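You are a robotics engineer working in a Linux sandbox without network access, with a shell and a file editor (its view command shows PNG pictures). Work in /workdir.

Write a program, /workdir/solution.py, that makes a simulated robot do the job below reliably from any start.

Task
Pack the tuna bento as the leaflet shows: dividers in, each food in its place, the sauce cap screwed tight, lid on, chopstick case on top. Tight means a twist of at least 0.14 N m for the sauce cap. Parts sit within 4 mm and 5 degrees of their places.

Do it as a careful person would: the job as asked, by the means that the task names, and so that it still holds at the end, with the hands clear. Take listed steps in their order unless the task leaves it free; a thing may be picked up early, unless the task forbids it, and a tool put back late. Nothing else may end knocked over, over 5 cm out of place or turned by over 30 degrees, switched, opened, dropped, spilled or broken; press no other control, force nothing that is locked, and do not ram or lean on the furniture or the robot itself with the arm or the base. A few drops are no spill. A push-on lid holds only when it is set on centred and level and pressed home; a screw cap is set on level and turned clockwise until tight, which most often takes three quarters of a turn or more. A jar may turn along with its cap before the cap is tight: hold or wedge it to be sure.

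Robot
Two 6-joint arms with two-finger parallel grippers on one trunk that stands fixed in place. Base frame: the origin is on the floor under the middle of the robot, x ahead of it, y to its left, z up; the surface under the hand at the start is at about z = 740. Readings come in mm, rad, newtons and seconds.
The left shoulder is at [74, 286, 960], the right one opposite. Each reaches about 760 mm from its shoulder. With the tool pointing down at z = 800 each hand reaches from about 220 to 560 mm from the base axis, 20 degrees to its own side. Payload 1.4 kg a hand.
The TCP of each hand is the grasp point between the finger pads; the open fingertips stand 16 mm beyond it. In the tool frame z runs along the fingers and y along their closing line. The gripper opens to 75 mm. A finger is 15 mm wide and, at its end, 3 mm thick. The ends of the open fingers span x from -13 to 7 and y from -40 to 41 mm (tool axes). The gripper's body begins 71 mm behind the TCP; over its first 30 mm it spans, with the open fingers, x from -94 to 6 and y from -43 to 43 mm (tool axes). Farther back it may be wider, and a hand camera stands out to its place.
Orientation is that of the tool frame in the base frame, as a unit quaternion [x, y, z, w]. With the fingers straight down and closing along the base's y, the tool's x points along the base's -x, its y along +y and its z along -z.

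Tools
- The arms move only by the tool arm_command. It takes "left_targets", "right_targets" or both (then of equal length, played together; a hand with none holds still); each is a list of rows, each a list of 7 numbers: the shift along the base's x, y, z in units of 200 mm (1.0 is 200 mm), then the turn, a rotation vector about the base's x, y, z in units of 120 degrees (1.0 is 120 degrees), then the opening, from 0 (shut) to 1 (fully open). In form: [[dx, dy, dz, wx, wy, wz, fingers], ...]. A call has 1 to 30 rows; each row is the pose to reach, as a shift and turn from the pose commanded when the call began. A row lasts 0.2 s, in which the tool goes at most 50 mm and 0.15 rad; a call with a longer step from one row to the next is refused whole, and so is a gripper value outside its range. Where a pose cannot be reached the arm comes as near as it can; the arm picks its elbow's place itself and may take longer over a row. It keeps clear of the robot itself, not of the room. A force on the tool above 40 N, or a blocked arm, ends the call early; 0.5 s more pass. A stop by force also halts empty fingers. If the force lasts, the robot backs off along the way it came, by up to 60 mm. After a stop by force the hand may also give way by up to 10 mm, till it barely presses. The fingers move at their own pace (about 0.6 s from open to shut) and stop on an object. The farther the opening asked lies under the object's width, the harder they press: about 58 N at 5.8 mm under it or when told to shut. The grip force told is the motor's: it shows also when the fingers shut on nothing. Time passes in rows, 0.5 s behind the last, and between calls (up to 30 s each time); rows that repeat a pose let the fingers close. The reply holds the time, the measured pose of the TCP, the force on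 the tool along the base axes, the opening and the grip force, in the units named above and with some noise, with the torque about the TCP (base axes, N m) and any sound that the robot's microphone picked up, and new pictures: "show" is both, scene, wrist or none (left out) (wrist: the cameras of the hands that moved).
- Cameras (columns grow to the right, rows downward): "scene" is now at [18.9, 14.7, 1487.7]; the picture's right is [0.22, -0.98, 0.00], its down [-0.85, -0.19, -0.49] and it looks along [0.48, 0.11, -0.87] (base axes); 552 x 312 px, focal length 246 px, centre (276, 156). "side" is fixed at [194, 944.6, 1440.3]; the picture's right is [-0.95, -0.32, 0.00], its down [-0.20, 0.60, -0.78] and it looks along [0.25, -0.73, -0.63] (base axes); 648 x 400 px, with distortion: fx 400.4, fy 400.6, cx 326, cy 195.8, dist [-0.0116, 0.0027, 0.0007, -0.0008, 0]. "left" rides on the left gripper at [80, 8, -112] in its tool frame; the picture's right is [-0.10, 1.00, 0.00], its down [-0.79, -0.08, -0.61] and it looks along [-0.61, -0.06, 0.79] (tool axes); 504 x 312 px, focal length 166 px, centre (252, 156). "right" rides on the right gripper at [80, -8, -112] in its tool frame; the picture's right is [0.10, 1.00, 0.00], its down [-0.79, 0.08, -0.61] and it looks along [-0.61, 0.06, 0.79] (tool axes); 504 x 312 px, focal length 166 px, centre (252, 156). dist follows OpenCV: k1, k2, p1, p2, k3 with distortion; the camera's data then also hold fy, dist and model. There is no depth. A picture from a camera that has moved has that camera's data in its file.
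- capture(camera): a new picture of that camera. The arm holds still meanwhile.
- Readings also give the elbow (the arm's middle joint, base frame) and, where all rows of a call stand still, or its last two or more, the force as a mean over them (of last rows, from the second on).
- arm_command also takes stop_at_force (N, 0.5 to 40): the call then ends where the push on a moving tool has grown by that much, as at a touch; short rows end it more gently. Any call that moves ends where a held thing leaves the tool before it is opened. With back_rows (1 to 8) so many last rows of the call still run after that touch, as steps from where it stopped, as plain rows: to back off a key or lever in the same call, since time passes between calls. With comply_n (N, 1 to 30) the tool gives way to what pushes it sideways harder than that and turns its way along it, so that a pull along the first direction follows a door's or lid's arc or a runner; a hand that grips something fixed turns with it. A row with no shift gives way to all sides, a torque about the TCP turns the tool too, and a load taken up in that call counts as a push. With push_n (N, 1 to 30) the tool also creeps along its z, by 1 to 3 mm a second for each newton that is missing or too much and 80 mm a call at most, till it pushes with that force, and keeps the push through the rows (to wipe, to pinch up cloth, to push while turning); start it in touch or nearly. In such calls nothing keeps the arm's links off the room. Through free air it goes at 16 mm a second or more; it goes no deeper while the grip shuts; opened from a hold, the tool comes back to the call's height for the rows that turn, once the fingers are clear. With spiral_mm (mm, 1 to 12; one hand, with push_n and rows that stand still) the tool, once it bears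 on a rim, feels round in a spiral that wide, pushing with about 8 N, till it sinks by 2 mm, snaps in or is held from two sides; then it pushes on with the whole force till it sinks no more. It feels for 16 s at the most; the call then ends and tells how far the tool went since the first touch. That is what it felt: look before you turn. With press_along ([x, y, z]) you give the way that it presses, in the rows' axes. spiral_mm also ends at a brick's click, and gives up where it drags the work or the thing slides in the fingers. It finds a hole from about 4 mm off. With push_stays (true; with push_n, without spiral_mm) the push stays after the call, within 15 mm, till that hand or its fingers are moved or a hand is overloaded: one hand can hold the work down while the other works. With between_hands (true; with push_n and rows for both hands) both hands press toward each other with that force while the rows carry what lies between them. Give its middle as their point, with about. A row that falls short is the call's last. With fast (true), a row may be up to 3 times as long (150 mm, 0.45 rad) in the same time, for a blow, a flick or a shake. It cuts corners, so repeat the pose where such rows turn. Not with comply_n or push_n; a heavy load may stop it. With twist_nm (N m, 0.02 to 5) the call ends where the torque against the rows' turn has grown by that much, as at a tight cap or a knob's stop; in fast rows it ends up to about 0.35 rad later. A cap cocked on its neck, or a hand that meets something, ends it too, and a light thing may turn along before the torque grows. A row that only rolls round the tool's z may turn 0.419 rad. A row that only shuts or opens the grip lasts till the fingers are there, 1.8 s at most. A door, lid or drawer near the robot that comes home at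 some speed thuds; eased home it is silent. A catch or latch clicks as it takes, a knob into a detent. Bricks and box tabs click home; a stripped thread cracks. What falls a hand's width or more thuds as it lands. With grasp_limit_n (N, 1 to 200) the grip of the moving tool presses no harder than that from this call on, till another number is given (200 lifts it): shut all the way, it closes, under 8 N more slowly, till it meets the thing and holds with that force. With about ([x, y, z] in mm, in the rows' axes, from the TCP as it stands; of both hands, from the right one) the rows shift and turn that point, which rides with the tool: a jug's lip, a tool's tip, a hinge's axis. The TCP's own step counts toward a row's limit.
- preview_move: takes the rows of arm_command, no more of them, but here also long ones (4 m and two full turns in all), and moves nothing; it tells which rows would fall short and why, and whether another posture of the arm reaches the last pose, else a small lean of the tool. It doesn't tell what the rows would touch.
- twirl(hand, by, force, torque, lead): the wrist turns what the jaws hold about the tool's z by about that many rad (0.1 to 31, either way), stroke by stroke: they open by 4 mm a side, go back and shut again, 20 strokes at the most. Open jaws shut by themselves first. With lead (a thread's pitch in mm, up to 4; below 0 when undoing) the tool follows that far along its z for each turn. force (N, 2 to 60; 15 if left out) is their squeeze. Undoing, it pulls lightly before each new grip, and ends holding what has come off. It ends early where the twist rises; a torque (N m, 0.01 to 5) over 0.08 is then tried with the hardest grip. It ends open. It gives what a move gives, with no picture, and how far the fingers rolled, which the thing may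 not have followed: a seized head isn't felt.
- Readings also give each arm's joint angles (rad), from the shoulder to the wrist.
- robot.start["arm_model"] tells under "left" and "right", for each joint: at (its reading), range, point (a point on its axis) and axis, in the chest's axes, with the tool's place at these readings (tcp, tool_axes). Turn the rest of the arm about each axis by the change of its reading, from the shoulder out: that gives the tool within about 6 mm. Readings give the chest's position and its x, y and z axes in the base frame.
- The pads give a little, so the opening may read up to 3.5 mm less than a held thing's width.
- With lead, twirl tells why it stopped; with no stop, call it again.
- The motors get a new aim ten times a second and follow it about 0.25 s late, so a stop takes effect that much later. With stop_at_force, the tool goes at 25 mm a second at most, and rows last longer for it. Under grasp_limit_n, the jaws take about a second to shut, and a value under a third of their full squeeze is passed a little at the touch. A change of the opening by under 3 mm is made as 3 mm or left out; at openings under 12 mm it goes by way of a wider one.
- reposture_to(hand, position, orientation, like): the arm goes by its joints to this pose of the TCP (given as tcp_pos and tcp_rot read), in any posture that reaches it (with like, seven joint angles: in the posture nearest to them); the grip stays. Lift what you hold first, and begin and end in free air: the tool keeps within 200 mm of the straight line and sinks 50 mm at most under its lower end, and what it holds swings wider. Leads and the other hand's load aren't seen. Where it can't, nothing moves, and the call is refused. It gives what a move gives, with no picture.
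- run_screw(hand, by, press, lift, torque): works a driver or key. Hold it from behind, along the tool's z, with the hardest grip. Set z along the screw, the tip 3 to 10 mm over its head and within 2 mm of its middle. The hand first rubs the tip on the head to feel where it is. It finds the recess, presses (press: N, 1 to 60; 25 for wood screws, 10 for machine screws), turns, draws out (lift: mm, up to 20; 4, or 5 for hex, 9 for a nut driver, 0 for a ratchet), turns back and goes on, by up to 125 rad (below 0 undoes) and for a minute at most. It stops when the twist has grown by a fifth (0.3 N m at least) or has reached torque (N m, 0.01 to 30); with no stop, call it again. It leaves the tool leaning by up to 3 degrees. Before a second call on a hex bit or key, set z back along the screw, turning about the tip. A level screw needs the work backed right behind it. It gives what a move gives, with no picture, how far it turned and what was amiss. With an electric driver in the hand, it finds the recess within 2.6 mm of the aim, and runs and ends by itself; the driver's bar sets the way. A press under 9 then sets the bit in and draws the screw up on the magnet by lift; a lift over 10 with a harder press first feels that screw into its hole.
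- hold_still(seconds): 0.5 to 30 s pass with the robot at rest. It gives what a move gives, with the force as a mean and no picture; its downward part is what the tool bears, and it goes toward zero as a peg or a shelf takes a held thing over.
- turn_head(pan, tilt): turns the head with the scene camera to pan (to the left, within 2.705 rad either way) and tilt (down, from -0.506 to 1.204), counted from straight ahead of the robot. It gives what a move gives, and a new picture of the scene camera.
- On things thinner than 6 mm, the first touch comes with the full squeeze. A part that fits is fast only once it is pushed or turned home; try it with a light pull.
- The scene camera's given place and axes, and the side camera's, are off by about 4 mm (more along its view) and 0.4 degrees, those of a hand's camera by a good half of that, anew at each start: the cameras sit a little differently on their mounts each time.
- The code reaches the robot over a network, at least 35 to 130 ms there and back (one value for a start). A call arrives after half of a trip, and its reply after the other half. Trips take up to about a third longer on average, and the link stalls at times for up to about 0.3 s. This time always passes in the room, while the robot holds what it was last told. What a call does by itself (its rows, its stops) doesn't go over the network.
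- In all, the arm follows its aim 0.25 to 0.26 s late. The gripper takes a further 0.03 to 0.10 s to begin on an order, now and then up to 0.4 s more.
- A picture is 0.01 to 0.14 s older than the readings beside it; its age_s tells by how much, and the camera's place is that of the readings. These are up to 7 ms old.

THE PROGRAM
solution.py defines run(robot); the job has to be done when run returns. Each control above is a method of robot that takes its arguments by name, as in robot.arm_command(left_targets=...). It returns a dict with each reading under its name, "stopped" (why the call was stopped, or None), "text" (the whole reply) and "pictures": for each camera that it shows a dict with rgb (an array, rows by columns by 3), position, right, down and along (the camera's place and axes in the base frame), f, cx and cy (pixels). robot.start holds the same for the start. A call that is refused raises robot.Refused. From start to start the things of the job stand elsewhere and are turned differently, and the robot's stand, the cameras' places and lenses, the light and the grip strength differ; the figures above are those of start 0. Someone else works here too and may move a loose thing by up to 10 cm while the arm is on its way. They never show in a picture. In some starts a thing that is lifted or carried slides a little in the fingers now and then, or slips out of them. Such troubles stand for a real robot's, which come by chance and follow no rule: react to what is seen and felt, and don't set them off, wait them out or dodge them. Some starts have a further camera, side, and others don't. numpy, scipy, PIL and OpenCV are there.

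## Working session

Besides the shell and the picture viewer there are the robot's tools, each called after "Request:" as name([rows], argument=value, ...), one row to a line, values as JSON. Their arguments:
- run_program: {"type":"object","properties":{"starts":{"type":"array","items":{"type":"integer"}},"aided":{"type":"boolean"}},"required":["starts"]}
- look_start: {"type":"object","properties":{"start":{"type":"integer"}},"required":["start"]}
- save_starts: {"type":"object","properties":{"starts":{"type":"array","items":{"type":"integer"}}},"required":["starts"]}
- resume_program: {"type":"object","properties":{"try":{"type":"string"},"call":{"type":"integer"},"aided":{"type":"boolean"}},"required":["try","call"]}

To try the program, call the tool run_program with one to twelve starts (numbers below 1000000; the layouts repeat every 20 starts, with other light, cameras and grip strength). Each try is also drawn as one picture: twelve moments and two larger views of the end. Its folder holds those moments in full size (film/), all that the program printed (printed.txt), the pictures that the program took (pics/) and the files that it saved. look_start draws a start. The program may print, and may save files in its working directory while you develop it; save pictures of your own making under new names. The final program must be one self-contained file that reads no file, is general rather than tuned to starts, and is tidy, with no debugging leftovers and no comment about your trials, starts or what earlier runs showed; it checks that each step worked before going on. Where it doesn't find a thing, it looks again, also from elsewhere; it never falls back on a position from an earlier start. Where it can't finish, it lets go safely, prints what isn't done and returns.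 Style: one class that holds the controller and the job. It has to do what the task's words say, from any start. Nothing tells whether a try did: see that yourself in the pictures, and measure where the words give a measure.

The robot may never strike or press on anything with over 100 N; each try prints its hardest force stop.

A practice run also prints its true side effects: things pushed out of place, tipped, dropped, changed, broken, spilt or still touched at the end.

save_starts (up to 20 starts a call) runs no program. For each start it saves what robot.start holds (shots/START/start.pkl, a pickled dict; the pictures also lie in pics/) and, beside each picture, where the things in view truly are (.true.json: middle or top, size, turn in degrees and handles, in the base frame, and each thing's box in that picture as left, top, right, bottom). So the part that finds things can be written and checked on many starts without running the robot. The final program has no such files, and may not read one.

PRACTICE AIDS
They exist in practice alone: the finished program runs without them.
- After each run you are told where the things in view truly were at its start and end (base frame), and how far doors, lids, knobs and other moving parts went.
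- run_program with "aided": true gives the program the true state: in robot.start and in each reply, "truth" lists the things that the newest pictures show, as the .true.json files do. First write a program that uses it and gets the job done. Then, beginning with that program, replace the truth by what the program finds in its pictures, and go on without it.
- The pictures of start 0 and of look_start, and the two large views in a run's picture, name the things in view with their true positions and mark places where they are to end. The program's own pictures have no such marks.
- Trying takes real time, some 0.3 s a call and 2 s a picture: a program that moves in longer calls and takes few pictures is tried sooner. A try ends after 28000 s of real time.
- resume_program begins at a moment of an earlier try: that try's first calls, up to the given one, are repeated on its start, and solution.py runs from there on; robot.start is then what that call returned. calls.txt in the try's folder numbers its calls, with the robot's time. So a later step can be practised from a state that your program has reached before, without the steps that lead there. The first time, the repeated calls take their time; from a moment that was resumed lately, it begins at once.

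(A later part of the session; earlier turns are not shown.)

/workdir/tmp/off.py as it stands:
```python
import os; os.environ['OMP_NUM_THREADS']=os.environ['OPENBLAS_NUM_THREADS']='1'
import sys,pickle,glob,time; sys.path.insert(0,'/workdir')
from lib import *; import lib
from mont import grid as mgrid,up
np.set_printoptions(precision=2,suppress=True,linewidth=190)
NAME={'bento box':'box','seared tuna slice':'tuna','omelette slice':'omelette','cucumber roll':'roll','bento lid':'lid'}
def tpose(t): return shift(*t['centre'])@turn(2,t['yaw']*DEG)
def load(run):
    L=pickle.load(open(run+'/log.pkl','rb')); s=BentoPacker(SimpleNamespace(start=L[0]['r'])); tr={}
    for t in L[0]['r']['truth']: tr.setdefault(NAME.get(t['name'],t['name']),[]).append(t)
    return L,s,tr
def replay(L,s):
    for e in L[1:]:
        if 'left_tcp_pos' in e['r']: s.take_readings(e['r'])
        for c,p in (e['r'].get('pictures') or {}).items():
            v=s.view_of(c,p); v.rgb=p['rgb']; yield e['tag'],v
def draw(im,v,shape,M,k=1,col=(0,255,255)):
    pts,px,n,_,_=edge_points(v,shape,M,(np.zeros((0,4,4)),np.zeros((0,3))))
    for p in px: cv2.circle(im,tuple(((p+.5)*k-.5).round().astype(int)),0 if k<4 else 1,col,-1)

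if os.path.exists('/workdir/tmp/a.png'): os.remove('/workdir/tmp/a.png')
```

```bash
cd /workdir; cat src/40_job.py; cat harness.py; cat exp/j1.py; cat lg.sh build.sh
```

```text
    # ------------------------------------------------------------ putting things in their places

    def sits(self, thing):
        if thing.holder != 'box' or thing.doubtful:
            return False
        off = inv(thing.place) @ thing.pose
        turned = abs(wrap(yaw_of(off), thing.shape.period)) if thing.shape.period else 0
        return norm(off[:2, 3]) < 2.7 and abs(off[2, 3]) < 2.5 and max(tilt_of(off), turned) < 3.5 * DEG

    def leeway(self, thing, goal, reach, heights):
        """The goal, shifted along the box by up to this much to where the thing has most room on its way down."""
        steps = np.linspace(-reach, reach, 17)
        poses = self.where(self.box) @ shift(steps, 0, np.array(heights)[:, None]) @ goal
        room = distances(carry(poses, corner_points(thing.shape)), self.solids([thing], floor=False)).min((0, 2))
        return shift(steps[np.argmax(np.minimum(room, 5) - 0.1 * abs(steps))]) @ goal

    def come_over(self, thing, goal, up):
        """Brings the load to this height over its goal in the box, and aims it there."""
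        self.reach('left', self.over('left', goal, 'box', max(up + 10, 62)))
        view = self.look_at_load('left', [self.box])
        self.look_round(view, (self.where(self.box) @ goal)[:3, 3], [thing])
        self.approach('left', self.over('left', goal, 'box', up))
        self.aim('left', lambda: self.over('left', goal, 'box', up), [self.box, thing])

    def lay_in(self, thing, goal):
        """Sets a food, a cup or the pot on the floor of the box."""
        entry = self.leeway(thing, goal, 8, [8, 25, 42])
        self.come_over(thing, entry, 38)
        goal = self.leeway(thing, goal, 1.0, [8])
        self.approach('left', self.over('left', self.leeway(thing, goal, 8, [8, 25]), 'box', 3.5), 35)
        self.aim('left', lambda: self.over('left', goal, 'box', 3.5), [self.box, thing])
        self.approach('left', self.over('left', goal, 'box', -0.5), 15)
        self.release('left', goal, 'box', 1.5)
        self.look('left', [self.box, thing])

    def offsets(self, thing, goal):
        """How far each corner of the load is from where it would be at the goal, along the goal's axes."""
        self.look_at_load('left', [self.box])
        corners = corner_points(thing.shape)
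        return carry(inv(self.where(self.box) @ goal) @ self.where(thing), corners) - corners

    def work_in(self, thing, goal, heights, slop):
        """Lowers a close fit through these heights over its goal, and feels for the way in if it catches on an edge."""
        for up in heights:
            self.approach('left', self.over('left', goal, 'box', up), 25)
            if self.offsets(thing, goal)[:, 2].max() > max(up, 0) + slop:
                self.play('left', [self.arms['left'].command] * 3, push_n=10, spiral_mm=4, press_along=[0, 0, -1])
                self.loosen(self.box, 1.5, 0, 0, 0.015)
                if self.offsets(thing, goal)[:, 2].max() > slop:
                    raise RuntimeError(f'the {thing.kind} does not go in')
                return

    def slot_in(self, divider, goal):
        if self.camouflaged(divider):
            self.reach('left', self.arms['left'].lifted)
            self.look_at_load('left')
        self.come_over(divider, goal, 52)
        self.approach('left', self.over('left', goal, 'box', 38), 25)
        self.aim('left', lambda: self.over('left', goal, 'box', 38), [self.box], FINE * [0.8, 0.6, 1, 1, 0.6, 0.4])
        self.work_in(divider, goal, (24, 8, -6), 5)
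        self.approach('left', self.over('left', goal, 'box', 0), 25)
        if abs(self.offsets(divider, goal)[:, 1]).max() > 4.5:
            raise RuntimeError(f'the {divider.kind} stands beside its slot')
        self.release('left', goal, 'box', 1)
        self.assume(divider, self.where(self.box) @ goal, np.diag(FINE**2) / 4, 'box')

    def press_on(self, lid, goal):
        self.come_over(lid, goal, 11)
        self.aim('left', lambda: self.over('left', goal, 'box', 11), [self.box, lid], FINE * [0.5, 0.5, 1, 0.5, 0.4, 0.3])
        self.work_in(lid, goal, [-10], 3.5)
        self.approach('left', self.over('left', goal, 'box', -48), 30)
        self.approach('left', self.over('left', goal, 'box', 0), 50)
        self.release('left', goal, 'box', 1)
        self.look('left', [self.box, lid])

    def lay_on(self, case, goal):
        self.come_over(case, goal, 17)
        self.work_in(case, goal, [-2], 4)
        self.release('left', goal, 'box', 1)
        self.look('left', [self.box, case])

    # ------------------------------------------------------------ the sauce cap

    def stroke(self, goal):
        """The cap's poses, clockwise, through the longest turn that the wrist can make at this goal."""
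        goals = shift(*goal[:3, 3]) @ turn(2, np.arange(0, 2 * np.pi, 0.1))
        tools = self.over('left', goals, 'box', 0)
        easy = self.awkwardness('left', tools) < 1.2
        return goals[easy][np.argsort(-inverse('left', tools[easy])[:, 5])]

    def screw_on(self, cap, goal):
        """Turns the cap down on its thread, pressing so that the pot doesn't turn along too soon."""
        arm, turned = self.arms['left'], 0
        self.come_over(cap, self.stroke(goal)[0], 20)
        arc = self.stroke(shift(z=19.3) @ self.pot.pose)
        self.aim('left', lambda: self.over('left', arc[0], 'box', 5), [self.box, cap])
        while True:
            self.approach('left', self.over('left', arc[0], 'box', -30), 40)
            self.follow('left', self.joints_for('left', self.over('left', arc, 'box', -30)))
            self.approach('left', self.over('left', arc[-1], 'box', -3))
            turned += 0.1 * len(arc)
            if turned > 8.5:
                break
            self.look_at_load('left', [self.box])
            arc = self.stroke(shift(*(inv(self.where(self.box)) @ self.where(cap))[:2, 3], arc[0, 2, 3]))
            hold, arm.hold = arm.hold, 0
            self.fingers('left', 49)
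            self.follow('left', self.joints_for('left', self.over('left', arc[::-1], 'box', 14)))
            self.approach('left', self.over('left', arc[0], 'box', -2))
            self.settle('left', self.over('left', arc[0], 'box', -2), FINE * [1, 1, 1.5, 1, 1, 5])
            arm.hold = hold
            self.fingers('left', 0)
        self.release('left', shift(z=-4) @ arc[-1], 'box', 2)

    def reshape_pot(self, kind):
        """The pot counts as one thing with its cap while that is on it."""
        pot = self.pot
        rise = shift(z=SHAPES[kind].half[2] - pot.shape.half[2])
        pot.kind, pot.shape, pot.pose, pot.place = kind, SHAPES[kind], pot.pose @ rise, pot.place @ rise

    def close_pot(self):
        """One step towards having the cap on the pot's thread; True once it is."""
        cap, pot = self.cap, self.pot
        if self.advance(pot, self.lay_in):
            cap.place = shift(z=19.3) @ pot.pose
            if self.fetch(cap) is not None:
                self.screw_on(cap, cap.place)
                self.look('left', [self.box, cap])
                pose, cap.pose, cap.holder = self.where(cap), None, None
                self.reshape_pot('closed pot')
                pose = shift(*pose[:2, 3], self.where(pot)[2, 3])
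                self.assume(pot, pose, self.spread(pot, pose, 1, 1, 0.02, 0), 'box')
        return pot.kind == 'closed pot'

    def tighten(self):
        """Lifts the pot by its cap; the right hand holds it while the left one twists.  True once the cap is tight."""
        pot, showing = self.pot, forward('left', SHOWING)
        if self.fetch(pot) is None:
            return False
        self.reach('left', showing)
        self.look_at_load('left')
        axis = shift(z=-7) @ twist(np.r_[0, 0, 0, untwist(inv(pot.pose))[3:]])
        body = self.where(pot) @ axis
        grip = lambda back: self.where(pot) @ axis @ turn(2, -0.9) @ turn(1, -np.pi / 2) @ shift(2.5, 0, -8 - back)
        turned = lambda angle: body @ turn(2, angle) @ inv(axis) @ inv(pot.pose)
        self.approach('left', turned(-0.8))
        self.travel('right', self.joints_for('right', grip(130)), 62)
        try:
            for back in (60, 30, 0):
                self.approach('right', grip(back))
                self.aim('right', lambda: grip(back), [pot], FINE * (1.3 + back / 30), 2)
            return self.twist_tight(turned)
        finally:
            self.fingers('right', 62)
            self.slide('right', self.tool('right') @ shift(z=-130), 90)

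    def twist_tight(self, turned):
        stops = 0
        for _ in range(14):
            if not 30 < self.fingers('right', 0, grasp_limit_n=30) < 37.5:
                raise RuntimeError('the right hand does not find the pot under the cap')
            start = untwist(inv(turned(0)) @ self.tool('left'))[5]
            path = self.joints_for('left', turned(np.arange(start + 0.02, 0.1, 0.02)[:28]))
            stopped = not self.follow('left', path, twist_nm=TIGHT)
            now = untwist(inv(turned(0)) @ self.tool('left'))[5]
            stops = stops + 1 if stopped and (not stops or now - start < 0.2) else int(stopped)
            if stops == 2:
                return True
            if now > -0.3:
                self.fingers('right', 50)
                self.approach('left', turned(-0.8))
        return False

    # ------------------------------------------------------------ getting things within reach

    def stage(self, thing):
        """Stands a small thing where the left hand can take it: upright if that can be done, else as it lies."""
        lying = resting_frame(thing.shape, self.where(thing))[:3, 2]
        for up, rough in ((np.array([0, 0, 1.0]), False), (lying, True)):
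            goals = self.stands(thing, up)
            ways = [way for way in (self.plan(hand, thing, goals, rough, 14 if rough else 7) for hand in SIDE) if way]
            if ways:
                way = min(ways, key=lambda way: way.cost)
                self.pick(thing, way)
                way = self.plan(way.hand, thing, self.stands(thing, up)) or way
                return self.set_down(way.hand, way.goal)
        thing.doubtful = thing.holder not in SIDE
        raise RuntimeError(f'no hand can take the {thing.kind}')

    def shove_aside(self, thing, goals):
        """Carries a large thing to one of the goals."""
        way = self.plan('left', thing, goals, True)
        if way is None:
            thing.doubtful = thing.holder not in SIDE
            raise RuntimeError(f'the {thing.kind} cannot be moved')
        self.pick(thing, way)
        self.set_down('left', (self.plan('left', thing, goals) or way).goal)

    def place_box(self):
        """One step towards having the box where the left hand reaches all of it; True once it is there."""
        self.clear_doubts([self.box, self.lid, self.case])
        poses = self.flat_poses(self.box, np.arange(-150, 360, 15))
        poses = np.r_[[self.where(self.box)], poses[norm(poses[:, :2, 3] - [60, 300], axis=1) < 470]]
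        points = self.footprint(self.box, poses)
        movable = [self.lid, self.case]
        room = distances(points, self.solids([self.box] + movable, floor=False)).min(1)
        in_way = np.array([distances(points, [(self.where(thing), thing.shape.half, 0)]).min(1) < 14 for thing in movable])
        costs = self.box_costs(poses) + (self.beyond_board(points).max(1) + 5).clip(0) / 12
        costs[0] -= 1.2 if self.box.holder is None else -np.inf
        costs[1:] += (np.where(room > 22, (35 - room).clip(0) / 15, np.inf) + [1.0, 0.6] @ in_way)[1:]
        best = costs.argmin()
        if best and in_way[:, best].any():
            thing = self.held('left') or movable[in_way[:, best].argmax()]
            self.shove_aside(thing, self.sidings(thing, poses[best]))
        elif best:
            good = (costs < costs[best] + 0.5) & ~in_way.any(0) & (np.arange(len(poses)) > 0)
            goals = np.r_[poses[good], poses[good] @ turn(2, np.pi)], 3 * np.tile(costs[good] - costs[best], 2)
            self.shove_aside(self.box, lambda grip: goals)
        return not best

    def face_fan(self):
        """Turns the box's frame so that its front is the wall with the gold fan."""
        x, z = grid(np.r_[-12:13:4, -60:-39:4, 40:61:4], np.arange(-2, 11, 3))
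        towards = np.sign((inv(self.box.pose) @ [60, 300, 0, 1])[1])
        points = carry(self.box.pose, np.c_[x, np.full(len(x), 88.5 * towards), z])
        tools, shows = self.outlooks('left', points, (810, 930), 30000)
        eyes = (tools @ CAMERA_MOUNT['left'])[:, :3, 3]
        rays = eyes - points.mean(0)
        worth = shows.all(1) * towards * (rays @ self.box.pose[:3, 1]) / norm(rays, axis=1)**2
        for k in np.argsort(-worth)[:min(60, (worth > 0).sum())]:
            clear = self.clearance(tools[k], self.bulk('left', 75)) > 20
            if clear and not hidden(eyes[k], points, self.blocks(without=[self.box])).any():
                self.reach('left', tools[k], 75)
                view = self.look('left', [self.box])
                pixels = project(view, carry(inv(self.camera(view)), points))
                if look_up(view, pixels)[1].mean() > 0.9:
                    gold = cv2.remap(view.colour, *pixels.T[:, None].astype(np.float32), cv2.INTER_LINEAR)[0, :, 1]
                    fan = np.median(gold[abs(x) < 20]) - np.median(gold[abs(x) > 20]) > 25
                    self.front = turn(2, np.pi * (fan == (towards > 0)))
                    return True
        return False

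    # ------------------------------------------------------------ the job

    def clear_doubts(self, needed):
        for thing in needed:
            self.locate(thing)
        for thing in self.known():
            if thing.doubtful:
                with suppress(RuntimeError):
                    self.locate(thing, far=False)

    def fetch(self, thing):
        """Takes the thing with the left hand, fit for its place; or else brings it nearer and returns None."""
        for other in self.known([thing]):
            if other.holder in SIDE:
                self.stage(other)
        self.clear_doubts([self.box, thing])
        way = self.plan('left', thing, self.seats(thing), not thing.shape.small, 5 if thing.shape.small else np.inf)
        if way is not None:
            self.pick(thing, way)
            return inv(self.where(self.box)) @ (self.plan('left', thing, self.seats(thing)) or way).goal
        if not thing.shape.small:
            thing.doubtful = thing.holder not in SIDE
            raise RuntimeError(f'the {thing.kind} cannot be taken to its place')
        return self.stage(thing)

    def advance(self, thing, fit):
        """One step that takes the thing nearer to its place; True once it is there."""
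        self.clear_doubts([self.box, thing])
        if not self.sits(thing):
            goal = self.fetch(thing)
            if goal is not None:
                fit(thing, goal)
        return self.sits(thing)

    def attempt(self, name, step, *arguments):
        """Repeats a step until it reports success, backing off after each setback."""
        for _ in range(10):
            try:
                if step(*arguments):
                    return
            except RuntimeError as setback:
                print(f'{name}: {setback}')
                self.back_off()
        raise RuntimeError(f'{name} did not succeed')

    def back_off(self):
        for hand in SIDE:
            if self.tool(hand)[2, 3] < BOARD_Z + 85:
                with suppress(RuntimeError):
                    self.withdraw(hand)

    def pack(self, kind, fit):
        """Puts all things of a kind in their places, the nearest first."""
        for x, y, yaw in PLACES[kind]:
            free = [thing for thing in self.things if thing.kind == kind and thing.place is None]
            thing = max(free, key=lambda thing: -1e3 if thing.pose is None else self.where(thing)[1, 3] - self.where(thing)[0, 3])
            thing.place = self.front @ shift(x, y, FLOOR_Z + thing.shape.half[2]) @ turn(2, yaw * DEG)
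            self.attempt(f'placing a {kind}', self.advance, thing, fit)

# ======== dev harness
import sys, pickle, time, traceback
np.set_printoptions(precision=1, suppress=True, linewidth=170)
NAME={'bento box':'box','seared tuna slice':'tuna','omelette slice':'omelette','cucumber roll':'roll','bento lid':'lid'}
U=np.array([1,1,1,1/DEG,1/DEG,1/DEG])
def tpose(t): return shift(*t['centre'])@turn(2,t['yaw']*DEG)
class Tap:
    def __init__(s,robot): s._r=robot; s.start=robot.start; s.Refused=robot.Refused; s.n=0; s.t=robot.start.get('t',0); s.last=dict(robot.start); s.f=open('calls.pkl','wb'); s.packer=None
    def __getattr__(s,name):
        def call(**kw):
            s.n+=1
            try: r=getattr(s._r,name)(**kw)
            except s.Refused as e: print(f'[{s.n}] REFUSED',name,str(e)[:200]); raise
            s.last.update({k:v for k,v in r.items() if k!='pictures'}); s.t=r.get('t',s.t); s.pics=r.get('pictures')
            odd={k:v for k,v in r.items() if 'out of reach' in k or 'sound' in k or 'hear' in k or (k=='stopped' and v)}
            if 'push_n' in kw: odd=r['text'].split('chest')[-1][-400:]
            if odd: print(f'[{s.n}] t={s.t}',name,str(odd)[:400])
            pickle.dump((s.n,name,kw,{k:v for k,v in r.items() if k not in('pictures','truth')}),s.f); s.f.flush()
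            return r
        return call
class Dev(BentoPacker):
    def __init__(s,robot):
        s.obs=open('obs.pkl','wb'); s.quiet=False; s.t0=time.time(); super().__init__(Tap(robot))
    def say(s,*a): print(f'[{s.robot.n}] t={s.robot.t:.0f}',*a)
    def truth(s,kind): return [t for t in s.robot.last.get('truth',[]) if NAME.get(t['name'],t['name'])==kind]
    def of(s,kind): return [t for t in s.things if t.kind==kind]
    def from_truth(s):
        for kind in set(KINDS):
            for th,t in zip(s.of(kind),sorted(s.truth(kind),key=lambda t:-t['centre'][0])):
                P=tpose(t); flat=t['tilt']==0; s.assume(th,P,s.spread(th,P,4,.6 if flat else 3,.005 if flat else .03 if t['tilt']<5 else .3,.03))
        s.set_room(shift(*s.of('long divider')[0].pose[:3,3]))
    def view_of(s,camera,picture):
        v=super().view_of(camera,picture); v.n=s.robot.n; v.camera=camera; v.width=s.arms[camera].width if camera in s.arms else 0; v.gains=np.median(s.gains.get(camera,[np.ones(3)])[-9:],0); return v
    def observe(s,view,thing,*a,**k):
        rows=np.r_[:78,thing.rows]; M0,J=s.expect(view,thing); cov=J@s.cov[np.ix_(rows,rows)]@J.T; blocks=s.blocks(s.camera(view),[thing])
        ok=super().observe(view,thing,*a,**k); M1,_=s.expect(view,thing)
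        pickle.dump(dict(n=view.n,hand=view.hand,width=view.width,gains=view.gains,kind=thing.kind,held=thing.holder,stats=s.stats[:2],M0=M0,M1=M1,cov=cov,ok=ok,blocks=blocks,cam=s.camera(view)),s.obs); s.obs.flush()
        if not(s.quiet and ok): s.say(' see',thing.kind,thing.holder or '',untwist(inv(M0)@M1)*U if ok else 'FAILED %.2f %.2f'%s.stats[:2])
        return ok
    def layout(s):
        T=pickle.load(open('/workdir/tmp/truths.pkl','rb')); box=lambda L:np.array([t['centre'] for t in L if t['name']=='bento box'][0])
        return min(range(20),key=lambda n:norm(box(T[n])-box(s.robot.start['truth'])))
    def force(s,hand='left'): return np.array(s.robot.last.get(hand+'_mean force',s.robot.last[hand+'_ft_force']))
    def save(s,name):
        pickle.dump({k:v for k,v in vars(s).items() if k not in('robot','obs','t0')},open(name+'.state','wb')); s.say('state saved',name); open(name+'.stamp','w').write(repr((s.robot.t,list(s.robot.last['left_tcp_pos']))))
    def load(s,path):
        d=pickle.load(open(path,'rb')); vars(s).update(d)
        for t in s.things: t.shape=SHAPES[t.kind]; vars(t).setdefault("heading",np.zeros(3))
    def pick(s,th,way):
        if th.holder!=way.hand:
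            g=way.grip; T=s.where(th)@g.pose; a=untwist(inv(g.pose)@g.held)[3:]/DEG
            s.say('PICK',th.kind,way.hand,s.where(th)[:3,3],'tilt %.0f tool tilt %.0f askew %.0f open %.0f/%.0f cost %.1f/%.1f'%(tilt_of(s.where(th))/DEG,tilt_of(T@FLIP)/DEG,norm(a),g.opening,g.width,g.cost,way.cost),'->',way.goal[:3,3],'yaw %.0f tilt %.0f'%(yaw_of(way.goal)/DEG,tilt_of(way.goal)/DEG))
        return super().pick(th,way)
    def true_off(s,th):
        T=s.truth(th.kind); B=s.truth('box')
        if not T or not B or th.place is None: return ''
        B=tpose(B[0]); B=B@turn(2,np.pi*(B[:3,0]@s.where(s.box)[:3,0]<0)); t=min(T,key=lambda t:norm(t['centre']-(B@th.place)[:3,3])); d=inv(th.place)@inv(B)@tpose(t)
        return 'true %s yaw %.0f tilt %.0f'%(d[:3,3].round(0),wrap(yaw_of(d),np.pi)/DEG*bool(th.shape.period),t['tilt'])
    def sits(s,th):
        ok=super().sits(th)
        if th.holder=='box' and not th.doubtful and getattr(s,'_sat',0)!=s.robot.n:
            s._sat=s.robot.n; d=inv(th.place)@th.pose; s.say('SITS' if ok else 'OFF',th.kind,d[:3,3],'yaw %.1f tilt %.1f'%(wrap(yaw_of(d),np.pi)/DEG*bool(th.shape.period),tilt_of(d)/DEG),s.true_off(th))
        return ok
    def grasp(s,h,th,g):
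        m=s.miss(h,s.where(th)@g.pose)*U
        try: super().grasp(h,th,g)
        finally: s.say(' grasp miss',m,'width',s.arms[h].width,'force',s.robot.last.get(h+'_grip_force'))
    def offsets(s,th,goal):
        h=super().offsets(th,goal); s.say(' height %.1f'%h[:,2].max(),untwist(inv(s.where(s.box)@goal)@s.where(th))*U,s.force()); return h
    def back_off(s):
        s.setbacks=getattr(s,'setbacks',0)+1; s.say('setback',s.setbacks)
        if s.setbacks>LIMIT: raise KeyError('too many setbacks')
        super().back_off()
    def table_views(s,count):
        s.sweeps=getattr(s,'sweeps',0)+1; s.say('table views')
        if s.sweeps>LIMIT+1: raise KeyError('too many sweeps')
        return super().table_views(count)
    def look_for(s,th,p,r,c):
        s.merits=[]; n=s.robot.n; ok=super().look_for(th,p,r,c); s.say(' look for',th.kind,p,r,'from',n,'ok' if ok else 'FAILED',*['%.2f'%m for m in sorted(s.merits)[:-4:-1]],'' if th.pose is None else 'tilt %.0f'%(tilt_of(s.where(th))/DEG)); return ok
    def noted(s,thing,each,found):
        if not s.quiet: s.say(' noted',thing.kind,each.pose[:3,3],'tilt %.0f share %.2f outline %.2f merit %.0f'%(tilt_of(each.pose)/DEG,each.share,each.outline,each.merit))
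    def error(s,th):
        T=[t for t in s.robot.last.get('truth',[]) if NAME.get(t['name'],t['name'])==th.kind] or [t for t in s.robot.start.get('truth',[]) if NAME.get(t['name'],t['name'])==th.kind]
        if th.pose is None: return th.kind+' MISSING'
        if not T: return ''
        P=s.where(th); t=min(T,key=lambda t:norm(t['centre']-P[:3,3])); d=P[:3,3]-t['centre']; tl=tilt_of(P)/DEG; dy=abs(wrap(yaw_of(P)-t['yaw']*DEG,np.pi))/DEG*bool(th.shape.period)
        return f"{th.kind} off {norm(d[:2]):.0f} dz {d[2]:.0f} tilt {tl:.0f}/{t['tilt']:.0f} yaw {dy:.0f}" if norm(d[:2])>20 or abs(tl-t['tilt'])>8 or(dy>8 and tl<45) else ''
MOCK=False; LIMIT=2
def phases(s):
    def pack(*kinds): return lambda:[s.pack(k,s.slot_in if 'divider' in k else s.lay_in) for k in kinds]
    def top(th,place,fit): th.place=place; s.attempt(th.kind,s.advance,th,fit)
    return dict(survey=s.survey,box=lambda:s.attempt('box',s.place_box),dividers=pack('long divider','short divider'),fan=lambda:s.attempt('fan',s.face_fan),
        tuna=pack('tuna'),omelette=pack('omelette'),rice=pack('rice ball'),cups=pack('ginger cup','bean cup'),rolls=pack('roll'),pot=pack('pot'),
        cap=lambda:s.attempt('cap',s.close_pot),tight=lambda:(s.attempt('tight',s.tighten),s.attempt('back',s.advance,s.pot,s.lay_in)),
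        lid=lambda:top(s.lid,LID_PLACE,s.press_on),case=lambda:top(s.case,CASE_PLACE,s.lay_on))
def go(s,*names):
    for name in names or phases(s):
        s.say('=====',name); s.setbacks=s.sweeps=0; phases(s)[name](); s.save(name); s.done=name
def resume(s):
    import glob
    for f in sorted(glob.glob('/workdir/runs/*/*.stamp'))[::-1]:
        if open(f).read()==repr((s.robot.start['t'],list(s.robot.start['left_tcp_pos']))):
            s.load(f[:-5]+'state'); s.quiet=True; s.say('loaded',f); N=list(phases(s)); name=f.split('/')[-1][:-6]
            return N[N.index(name)+1:] if name in N else N
    return list(phases(s))
def run(robot):
    import contextlib
    s=Dev(robot); s.done=''; err=''
    with open('log.txt','w',buffering=1) as f, contextlib.redirect_stdout(sys.stdout if MOCK else f):
        try: experiment(s)
        except Exception: print(traceback.format_exc()); err=traceback.format_exc().splitlines()[-1]
    s.say('done',s.done,err,'real',round(time.time()-s.t0),'cpu',round(time.process_time()))
def experiment(s):
    s.quiet=True; go(s,*resume(s))
#!/bin/bash
# lg.sh RUN_START PHASE [lines] : log from that phase on
r=runs/${1/_/_start}; echo "--- $1"; sed -n "/===== $2/,\$p" $r/log.txt | grep -v '^  \|^Trace\|^$\|^During\|state saved' | sed 's/ t=[0-9.]*//; s/  */ /g' | cut -c1-230 | head -${3:-60}
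#!/bin/bash
# ./build.sh            -> final solution.py ; ./build.sh exp/NAME.py -> solution.py with dev harness
cd /workdir; cat src/[0-8]*.py > lib.py
if [ -z "$1" ]; then cat lib.py src/90_run.py > solution.py
elif [ "$1" != lib ]; then (echo "import os; os.environ['OMP_NUM_THREADS']=os.environ['OPENBLAS_NUM_THREADS']='1'"; cat lib.py harness.py "$1") > solution.py; fi
```

```bash
cd /workdir; cat exp/j2.py; ./lg.sh 029_0 box 400 | grep -v ' see ' | cut -c1-190 | head -130
```

```text
def experiment(s):
    s.quiet=True; todo=resume(s); n=s.layout() if 'survey' in todo else -1
    if n in (12,16,18): todo=['survey','box','fan','pot','cap','tight','lid','case']
    if n in (0,5,6): todo=['survey','box','fan','rice','omelette','cups','rolls','tuna']
    go(s,*todo)
--- 029_0
[60] ===== box
[64] look for rice ball [ 637.9 -122.7 754.6] 30 from 60 ok 1.12 1.05 0.87 tilt 0
[68] look for rice ball [ 642.1 -197.3 754.4] 30 from 64 ok 1.01 0.90 0.00 tilt 0
[72] look for bean cup [ 563.9 -397.1 759.3] 30 from 68 ok 1.15 1.13 0.89 tilt 21
[76] look for roll [ 269.7 -329.7 757.9] 30 from 72 ok 1.30 1.27 0.72 tilt 29
[80] look for pot [ 290.7 -226.1 764.7] 30 from 76 ok 0.92 0.00 tilt 0
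[80] PICK lid left [429.9 484.1 759.6] tilt 0 tool tilt 0 askew 0 open 53/33 cost 0.0/0.0 -> [372.9 606. 751. ] yaw 179 tilt 0
[91] grasp miss [-0.5 1.1 -1.6 -0.3 -0.6 0. ] width 35.2 force 28.5
[105] PICK case left [482.1 263.4 758.9] tilt 0 tool tilt 0 askew 0 open 42/22 cost 0.2/0.3 -> [336.8 291.6 759. ] yaw -91 tilt 0
[114] grasp miss [ 0.2 -0.9 -1.1 0.1 -0.2 -0. ] width 21.4 force 22.4
[123] PICK box left [544.8 14.1 774. ] tilt 2 tool tilt 15 askew 0 open 25/5 cost 0.4/0.4 -> [516.8 288.1 777.5] yaw 89 tilt 0
[132] grasp miss [-0.9 -1.2 -2.2 0.1 -0.5 -0.1] width 4.8 force 58.3
[140] arm_command {'left hand out of reach, approached as far as the arm can': "row 1 (row 1: the arm can't take that pose from this posture; short by 0.0 mm and 0.052 rad)"}
[143] ===== fan
[145] ===== rice
[145] PICK rice ball right [ 639.7 -121.1 754.4] tilt 0 tool tilt 35 askew 0 open 68/48 cost 1.4/3.3 -> [441.1 50.5 764.5] yaw 0 tilt 0
[156] grasp miss [-1. 0.4 -1. 0.4 0. -0. ] width 44.6 force 20.3
[167] PICK rice ball left [437.6 49.6 764.5] tilt 0 tool tilt 0 askew 0 open 68/48 cost 0.2/1.2 -> [550.9 385.7 774.5] yaw -92 tilt 0
[178] grasp miss [-1.6 0.6 -1.7 0.2 -0.7 0. ] width 46.4 force 2.2
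[218] OFF rice ball [ 2.9 0.2 -0.2] yaw -0.6 tilt 0.3 true [-2. 0. 0.] yaw 0 tilt 0
[218] PICK rice ball left [551.8 384.2 774.3] tilt 0 tool tilt 0 askew 0 open 56/48 cost 1.3/2.0 -> [551.7 387.1 774.5] yaw -92 tilt 0
[225] grasp miss [-0.4 0.1 -1.1 -0.4 -0.2 -0.1] width 46.1 force 3.7
[266] arm_command {'left hand out of reach, approached as far as the arm can': "row 1 (row 1: the arm can't take that pose from this posture; short by 0.0 mm and 0.052 rad)"}
[269] SITS rice ball [ 2. -0.4 -0.3] yaw -0.8 tilt 0.5 true [-2. 0. 0.] yaw 0 tilt 0
[269] PICK rice ball right [ 644.2 -196.8 754.9] tilt 0 tool tilt 35 askew 0 open 68/48 cost 1.4/3.4 -> [441.1 50.5 764.5] yaw 0 tilt 0
[287] grasp miss [-0.2 0.2 -0.9 -0.2 -0.5 -0.3] width 45.6 force 7.4
[298] PICK rice ball left [439.5 48.2 764.5] tilt 0 tool tilt 0 askew 0 open 68/48 cost 0.2/1.1 -> [550.8 351.6 774.3] yaw -92 tilt 0
[312] grasp miss [ 0.2 0.7 0.8 -0.2 -0.5 -0. ] width 45.6 force 7.2
[334] OFF rice ball [ 2.6 3.2 -0.3] yaw -0.3 tilt 0.5 true [-1. 4. 1.] yaw -44 tilt 90
[334] PICK rice ball left [554. 349. 773.9] tilt 0 tool tilt 0 askew 0 open 56/48 cost 2.0/2.6 -> [550.8 351.6 774.2] yaw 88 tilt 0
[360] grasp miss [-0.2 -1.5 1.1 0.4 -0. 0.1] width 45.8 force 6.0
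[383] SITS rice ball [ 0.7 1.3 -0.2] yaw 0.3 tilt 0.5 true [-3. 2. 1.] yaw -43 tilt 90
[383] ===== omelette
[383] PICK omelette right [ 551.8 -264. 761.2] tilt 0 tool tilt 0 askew 0 open 62/42 cost 0.1/2.3 -> [439.5 -33.5 761. ] yaw -40 tilt 0
[391] grasp miss [ 1.4 -0.3 -1. -0.3 -0. -0.2] width 41.1 force 2.5
[401] PICK omelette left [444.5 -34.5 761. ] tilt 0 tool tilt 8 askew 0 open 46/26 cost 0.5/0.5 -> [546.9 224.7 770.5] yaw -92 tilt 0
[415] grasp miss [0.1 1.5 2.5 0.4 0.6 0.2] width 25.3 force 2.4
[452] SITS omelette [-0.8 -0.9 -0.3] yaw 0.5 tilt 0.4 true [-2. 0. 0.] yaw 1 tilt 0
[452] PICK omelette right [ 493.1 -346.3 761.2] tilt 0 tool tilt 0 askew 0 open 62/42 cost 0.1/2.3 -> [439.5 -33.5 761. ] yaw -40 tilt 0
[460] grasp miss [ 0.4 -0. -1. 0.2 -0. -0.4] width 38.7 force 6.1
[471] PICK omelette left [436.5 -33.5 761. ] tilt 0 tool tilt 16 askew 0 open 62/42 cost 0.7/1.2 -> [545.5 190.4 770.6] yaw -92 tilt 0
[482] grasp miss [-1.5 0.2 -1.2 -0.1 -0.2 0.2] width 39.2 force 5.7
[504] OFF omelette [-3.5 0.1 -0.5] yaw 0.1 tilt 0.5 true [-6. 1. 0.] yaw 1 tilt 0
[504] PICK omelette left [545.2 193.5 770.1] tilt 0 tool tilt 0 askew 0 open 56/42 cost 0.7/1.1 -> [545. 190. 770.6] yaw -92 tilt 0
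[512] grasp miss [ 1. -1.1 -1.1 0.6 0.5 0.4] width 39.0 force 6.0
[552] OFF omelette [ 2.4 2. -0.5] yaw 0.3 tilt 0.5 true [2. 1. 0.] yaw 1 tilt 0
[552] PICK omelette left [546.9 188. 770.2] tilt 0 tool tilt 0 askew 0 open 50/42 cost 0.8/1.3 -> [545. 190.4 770.7] yaw -92 tilt 0
[570] grasp miss [0.2 1.3 0.3 0.9 0.9 0.5] width 38.6 force 7.1
[598] OFF omelette [ 7. -1.2 -0.3] yaw -0.1 tilt 0.5 true [ 5. -3. 0.] yaw 0 tilt 0
[598] PICK omelette left [542.2 183.9 772.2] tilt 1 tool tilt 1 askew 0 open 56/42 cost 0.7/1.1 -> [543.8 190.9 772.5] yaw -93 tilt 0
[605] grasp miss [-1.3 0.1 -1.5 0.2 -0.1 -0.2] width 38.7 force 6.2
[636] SITS omelette [ 1.9 -0.5 -0.3] yaw 0.3 tilt 0.1 true [ 1. -2. 0.] yaw 0 tilt 0
[636] ===== cups
[636] PICK ginger cup left [321.1 -76. 762.8] tilt 0 tool tilt 0 askew 0 open 55/35 cost 0.2/0.4 -> [461.2 273.6 774.3] yaw -47 tilt 0
[643] grasp miss [-1. -0.2 -0.7 0.2 -0.2 -0.3] width 33.4 force 8.2
[659] SITS ginger cup [-0.7 -1.2 -0.1] yaw 0.0 tilt 0.3 true [-2. -2. 0.] yaw 0 tilt 0
[659] PICK bean cup right [ 564.5 -397.1 759.1] tilt 21 tool tilt 18 askew 0 open 55/35 cost 0.9/1.6 -> [306.8 -66.9 763. ] yaw 170 tilt 0
[674] grasp miss [-3.2 2.1 -1.3 -0.6 -0.5 -0.1] width 32.6 force 4.2
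[684] PICK bean cup left [306.5 -67.5 763. ] tilt 0 tool tilt 0 askew 0 open 55/35 cost 0.2/0.4 -> [462.7 311.1 774.1] yaw -92 tilt 0
[693] grasp miss [-0.5 0.7 -1.9 -0.5 -0.6 -0.1] width 32.5 force 2.7
[719] SITS bean cup [-1.3 1.1 0. ] yaw -0.0 tilt 0.3 true [-4. 1. 0.] yaw -0 tilt 0
[719] ===== rolls
[719] PICK roll left [ 357.4 -152. 762.1] tilt 0 tool tilt 16 askew 0 open 52/32 cost 1.1/1.1 -> [466.3 391.5 773. ] yaw 87 tilt 0
[731] grasp miss [-1.8 -1.3 0.2 0.1 -0.5 0.1] width 26.9 force 5.6
placing a roll: the roll is not where it was
[784] setback 1
[788] look for roll [465.3 387.4 773. ] 30 from 784 ok 1.16 1.16 1.15 tilt 90
[788] OFF roll [7. 0.1 3.4] yaw 0.0 tilt 90.2 true [7. 2. 4.] yaw -0 tilt 90
[788] PICK roll left [466.3 384.2 776.3] tilt 90 tool tilt 0 askew 0 open 52/32 cost 0.4/1.1 -> [306.8 -66.9 766. ] yaw 180 tilt 90
[796] grasp miss [-0.6 -0.4 -1.9 -0. 0. -0.1] width 24.2 force 10.0
[806] PICK roll left [316.1 436.4 766. ] tilt 90 tool tilt 0 askew 0 open 52/32 cost 0.2/1.0 -> [306.8 -66.9 766. ] yaw 40 tilt 90
[813] grasp miss [-1.6 0.2 -0.4 0.3 -0.1 0.1] width 25.3 force 6.1
[822] PICK roll left [316.9 435.3 766. ] tilt 90 tool tilt 0 askew 0 open 52/32 cost 0.1/0.9 -> [306.8 -66.9 766. ] yaw 60 tilt 90
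[831] grasp miss [-0.9 -0.1 -1.3 0.3 -0.1 0.1] width 24.2 force 22.6
[841] PICK roll left [311.6 436. 766. ] tilt 90 tool tilt 0 askew 0 open 52/32 cost 0.2/1.0 -> [306.8 -66.9 766. ] yaw 40 tilt 90
[848] grasp miss [ 0.6 0.5 -0.2 -0.2 -0.3 -0.1] width 25.0 force 5.9
[858] PICK roll left [314.9 435.9 766. ] tilt 90 tool tilt 1 askew 0 open 44/24 cost 0.2/1.0 -> [306.8 -66.9 766. ] yaw -90 tilt 90
[865] grasp miss [-0.8 0.3 -0.7 -0.1 -0.5 -0.5] width 21.8 force 3.4
[874] PICK roll left [316. 436.7 766. ] tilt 90 tool tilt 33 askew 0 open 52/32 cost 2.1/4.1 -> [306.8 -66.9 765.1] yaw -60 tilt 12
[885] grasp miss [ 0.1 -1.2 -0.4 0.5 -0. 0.1] width 27.0 force 2.2
[895] PICK roll left [348.5 454. 761.9] tilt 0 tool tilt 8 askew 0 open 52/32 cost 0.6/0.6 -> [466.2 391.1 772.5] yaw 132 tilt 0
[907] grasp miss [-0.2 1.4 0.1 -0.3 -0.1 0.1] width 27.8 force 3.0
[946] OFF roll [-3. 0.1 -0. ] yaw 0.0 tilt 0.3 true [-3. 1. 0.] yaw -0 tilt 180
[946] PICK roll left [466.3 394. 772.6] tilt 0 tool tilt 8 askew 0 open 52/32 cost 0.7/0.7 -> [466.1 390.9 772.6] yaw 132 tilt 0
[953] grasp miss [ 1.2 -0.3 -2. -0.6 0.2 -0.3] width 27.7 force 3.6
[993] OFF roll [-3.2 -2.1 -0.6] yaw 0.0 tilt 1.9 true [-4. -2. 0.] yaw 0 tilt 180
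[993] PICK roll left [464.3 394.1 767.9] tilt 0 tool tilt 8 askew 0 open 52/32 cost 0.7/0.7 -> [466.2 390.8 768.5] yaw 161 tilt 2
[1000] grasp miss [ 0.5 -1.3 -0.9 -0.1 0.3 -0.1] width 28.2 force 2.3
[1023] SITS roll [-1.4 0.1 -0.6] yaw 0.0 tilt 1.9 true [-2. 0. 0.] yaw 0 tilt 180
[1023] PICK roll right [ 269.9 -329.8 757.8] tilt 29 tool tilt 11 askew 0 open 52/32 cost 1.3/2.6 -> [306.8 -66.9 762. ] yaw -60 tilt 0
[1035] grasp miss [ 0.8 -0.5 -0.8 0.1 0.1 -0.1] width 26.1 force 6.6
[1047] PICK roll left [302.2 -68.6 762. ] tilt 0 tool tilt 0 askew 0 open 52/32 cost 0.1/0.3 -> [463.9 354.7 768.6] yaw -64 tilt 2
[1063] grasp miss [-0.2 -0.1 -0.8 -0.2 0.1 -0.1] width 26.4 force 6.3
[1102] OFF roll [-9.1 -6.1 -0.5] yaw 0.0 tilt 2.0 true [-11. -6. 0.] yaw 0 tilt 0
[1102] PICK roll left [458.6 364.5 767.9] tilt 0 tool tilt 0 askew 0 open 46/32 cost 0.8/0.8 -> [464.2 355. 768.5] yaw -93 tilt 2
[1110] grasp miss [ 0.4 0.4 -2.3 0.3 0.3 -0. ] width 29.1 force 2.7
[1132] OFF roll [ 5.2 0.3 -0.6] yaw -0.0 tilt 1.7 true [ 4. -0. 0.] yaw 0 tilt 0
[1132] PICK roll left [464.2 350.5 768.6] tilt 0 tool tilt 0 askew 0 open 52/32 cost 0.5/0.5 -> [464.2 355.7 769.1] yaw -93 tilt 2
[1144] grasp miss [-0.7 0.5 -1.8 0.1 -0.2 0.2] width 27.8 force 3.1
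[1167] OFF roll [ 6.9 -2.1 -0.5] yaw -0.0 tilt 1.4 true [ 6. -1. 0.] yaw 0 tilt 0
[1167] PICK roll left [461.7 349.3 769. ] tilt 0 tool tilt 0 askew 0 open 52/32 cost 0.5/0.5 -> [464.2 356.1 769.6] yaw -93 tilt 1
[1178] grasp miss [ 0.6 -1.4 -2.3 0.6 0.1 0. ] width 28.5 force 2.6
[1201] OFF roll [ 4.9 0.3 -0.5] yaw 0.0 tilt 1.3 true [4. 2. 0.] yaw 0 tilt 0
[1201] PICK roll left [464.4 351.3 769.4] tilt 0 tool tilt 0 askew 0 open 52/32 cost 0.5/0.5 -> [464.3 356.2 769.9] yaw -93 tilt 1
[1209] grasp miss [-1.2 -0.8 -1.9 0.1 0.1 0.3] width 28.3 force 2.6
[1231] OFF roll [-7.6 0.2 -0.5] yaw 0.0 tilt 1.4 true [-11. 1. 0.] yaw 0 tilt 0
[1231] PICK roll left [465. 363.7 769.5] tilt 0 tool tilt 0 askew 0 open 52/32 cost 0.5/0.5 -> [464.3 356.1 770. ] yaw -93 tilt 1
[1239] grasp miss [-1.3 1.3 -1.1 0.2 -0.3 0.1] width 29.0 force 3.4
[1261] OFF roll [ 5. 2.9 -0.6] yaw -0.0 tilt 1.3 true [4. 4. 0.] yaw 0 tilt 0
[1261] PICK roll left [466.9 351.1 769.4] tilt 0 tool tilt 0 askew 0 open 52/32 cost 0.5/0.5 -> [464.3 356.2 769.9] yaw -93 tilt 1
[1274] grasp miss [-1.2 0.6 -2.1 -0.4 -0.3 -0.1] width 27.8 force 3.6
[1300] OFF roll [-7.8 -1. -0.5] yaw 0.0 tilt 1.5 true [-11. 0. 0.] yaw 0 tilt 0
[1300] PICK roll left [463.8 364. 769.5] tilt 0 tool tilt 0 askew 0 open 52/32 cost 0.5/0.5 -> [464.2 356.2 770. ] yaw -93 tilt 1
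[1312] grasp miss [ 0. 1.5 0.7 -0.2 -0. -0.1] width 27.0 force 5.4
[1349] OFF roll [12.3 -5.3 -0.2] yaw 0.0 tilt 1.1 true [14. -4. 0.] yaw 0 tilt 0
[1349] PICK roll left [458.3 344.4 769.7] tilt 0 tool tilt 0 askew 0 open 46/32 cost 0.7/0.7 -> [464.3 356.3 770.1] yaw -93 tilt 1
[1364] grasp miss [-0. 1.4 0.9 -0. 0.4 0.4] width 27.8 force 3.3
[1395] OFF roll [ 6.6 -1.7 -0.4] yaw 0.0 tilt 1.2 true [6. 0. 0.] yaw 0 tilt 0
RuntimeError: placing a roll did not succeed
```

```bash
cd /workdir; cat tmp/c1.py; cat tmp/v2.py; cat tmp/v1.py; cd tmp; python c1.py 029_0 1144 1167
```

```text
"""c1.py RUN_S FROM TO [hand]: list calls"""
from ob import *
np.set_printoptions(precision=1); h=(sys.argv[4:] or ['left'])[0]
for n,name,kw,r in stream('runs/'+sys.argv[1].replace('_','_start')+'/calls.pkl'):
    if int(sys.argv[2])<=n<=int(sys.argv[3]) and name!='capture': print(n,name[:3],[k[0]+str(len(kw[k])) for k in kw if 'targets' in k],np.array(r[h+'_tcp_pos']),'F',np.array(r[h+'_ft_force']),'T',np.round(r[h+'_torque'],2).tolist(),'w',r[h+'_width'],'q6 %.2f'%r[h+'_joint angles'][6])
"""v2.py RUN FROM TO [cam] -> all pictures of that call range"""
from ob import *
run=rundir(sys.argv[1].replace('_','_start')) if not os.path.exists('runs/'+sys.argv[1].replace('_','_start')) else 'runs/'+sys.argv[1].replace('_','_start'); ims=[]
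for cam in sys.argv[4:] or ['left']:
    for n,f in sorted(files(run,cam).items()):
        if int(sys.argv[2])<=n<=int(sys.argv[3]): im=cv2.imread(f)[...,::-1].copy(); cv2.putText(im,str(n),(3,14),0,.5,(255,255,0),1); ims.append(im)
mgrid(ims[:12],min(3,len(ims)))
"""v1.py RUN:N[:kind] ... -> observation overlays (raw | overlay)"""
from ob import *
ims=[]; raw='-r' in sys.argv; crop=next((int(a[2:]) for a in sys.argv if a[:2]=='-c'),None); k=next((int(a[2:]) for a in sys.argv if a[:2]=='-k'),1)
for a in sys.argv[1:]:
    if a[0]=='-': continue
    r,n,*kind=a.split(':'); run=rundir(r.replace('_','_start')) if not os.path.exists('runs/'+r.replace('_','_start')) else 'runs/'+r.replace('_','_start')
    O=[o for o in stream(run+'/obs.pkl') if o['n']==int(n) and(not kind or kind[0] in o['kind'])]
    if not O: print('none',a); O=[o for o in stream(run+'/obs.pkl') if o['n']<=int(n)]
    ims.append(show(run,O[-1],k,crop,() if raw else('M0','M1')))
w=max(1,1600//ims[0].shape[1])
while len(ims)%w and len(ims)>w: ims.append(ims[0]*0)
cv2.imwrite('tmp/a.png',np.vstack([np.hstack(ims[j:j+w]) for j in range(0,len(ims),w)])[...,::-1])Traceback (most recent call last):
  File "/workdir/tmp/c1.py", line 4, in <module>
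    for n,name,kw,r in stream('runs/'+sys.argv[1].replace('_','_start')+'/calls.pkl'):
                       ~~~~~~^^^^^^^^^^^^^^^^^^^^^^^^^^^^^^^^^^^^^^^^^^^^^^^^^^^^^^^^
  File "/workdir/tmp/ob.py", line 4, in stream
    f=open(path,'rb')
FileNotFoundError: [Errno 2] No such file or directory: 'runs/029_start0/calls.pkl'
```

```bash
cd /workdir; cat tmp/ob.py; python tmp/c1.py 029_0 1144 1167; python tmp/v2.py 029_0 1146 1167
```

```text
from off import *
import json
def stream(path):
    f=open(path,'rb')
    while True:
        try: yield pickle.load(f)
        except Exception: return
def rundir(r): return sorted(glob.glob(f'runs/{r}*'))[0]
def pic(run,n,cam):
    j=json.load(open(f'{run}/pics/{n:03d}_{cam}.json')); j=j.get('camera',j); j['rgb']=cv2.imread(f'{run}/pics/{n:03d}_{cam}.png')[...,::-1].copy(); return j
import functools
@functools.cache
def files(run,cam):
    F=sorted([f for f in glob.glob(f'{run}/pics/*_{cam}.png') if '/000_' not in f],key=lambda f:int(f.split('/')[-1].split('_')[0]))
    N=[n for n,name,kw,r in stream(run+'/calls.pkl') if kw.get('camera')==cam or (name=='turn_head' and cam=='scene')]
    return dict(zip(N[::-1],F[::-1]) if len(F)>len(N) else zip(N,F))
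def oview(run,o):
    rgb=cv2.imread(files(run,o['hand'])[o['n']])[...,::-1].copy()
    v=make_view(dict(rgb=rgb,position=[0,0,0],right=[1,0,0],down=[0,1,0],along=[0,0,1],f=166.2,cx=252,cy=156)); develop(v,rgb,np.ones(3) if o['gains'] is None else o['gains']); v.hand=o['hand']; v.rgb=rgb; mask_hand(v,o['width']); return v
def show(run,o,k=2,crop=None,Ms=('M0','M1')):
    v=oview(run,o); im=up(v.rgb,k); sh=SHAPES[o['kind']]
    for M,c in zip(Ms,((0,0,255),(0,255,255))): draw(im,v,sh,o[M] if isinstance(M,str) else M,k,c)
    if crop:
        u,w=np.clip(project(v,o['M1'][:3,3]),crop,[504-crop,312-crop]).astype(int); im=im[(w-crop)*k:(w+crop)*k,(u-crop)*k:(u+crop)*k].copy()
    cv2.putText(im,f"{run[-6:]} {o['n']} {'ok' if o['ok'] else 'FAIL'}",(3,14),0,.5,(255,255,0),1); return im
1144 arm ['l3'] [463.  351.4 786.9] F [ 2.5  0.9 -0.9] T [0.05, 0.02, -0.06] w 27.8 q6 1.29
1145 arm ['l7'] [460.3 350.3 837.8] F [-0.7  0.6 -3.3] T [0.07, -0.01, -0.09] w 27.8 q6 1.29
1147 arm ['l6'] [458.5 357.7 846.4] F [ 6.8  1.6 -1.6] T [0.05, 0.1, 0.06] w 27.8 q6 1.24
1149 arm ['l5'] [460.9 358.1 822.8] F [ 0.4 -1.3  2.5] T [0.05, 0.11, 0.05] w 27.8 q6 1.24
1151 arm ['l3'] [460.7 358.1 822.9] F [ 0.3 -0.1  2.3] T [0.02, 0.09, 0.03] w 27.8 q6 1.24
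1152 arm ['l3'] [460.8 357.8 824. ] F [ 6.3  1.  -0.9] T [0.05, 0.07, 0.09] w 27.8 q6 1.23
1153 arm ['l3'] [461.4 358.  824.5] F [ 6.1  2.3 -1.8] T [0.04, 0.06, -0.05] w 27.8 q6 1.24
1155 arm ['l7'] [462.4 358.6 789.5] F [ 0.8 -0.8  2.1] T [0.07, 0.07, -0.03] w 27.8 q6 1.24
1157 arm ['l3'] [459.8 357.7 790.4] F [ 6.6  2.  -1.7] T [0.07, 0.0, 0.0] w 27.8 q6 1.24
1158 arm ['l3'] [459.6 356.7 790.7] F [ 3.8  1.3 -2.4] T [0.1, -0.04, -0.08] w 27.8 q6 1.24
1159 arm ['l3'] [459.1 358.3 792. ] F [ 5.1  1.7 -2.5] T [-0.03, -0.1, -0.08] w 27.8 q6 1.24
1160 arm ['l3'] [462.7 357.5 793.3] F [ 6.9  0.9 -2. ] T [0.01, 0.07, 0.03] w 27.8 q6 1.24
1162 arm ['l3'] [460.4 356.5 794.1] F [ 4.3  0.5 -3.1] T [0.06, -0.04, 0.08] w 27.8 q6 1.23
1164 arm ['l4'] [458.6 355.8 788.3] F [-6.9 -2.9  1.8] T [0.07, -0.07, 0.07] w 27.8 q6 1.23
1165 arm ['l3'] [459.3 355.1 788.5] F [-0.1 -0.1 -0.2] T [0.02, -0.03, 0.0] w 47.8 q6 1.23
1166 arm ['l7'] [455.2 354.  840.6] F [ 0.  -0.6 -3.5] T [0.07, -0.05, 0.08] w 47.8 q6 1.23
```

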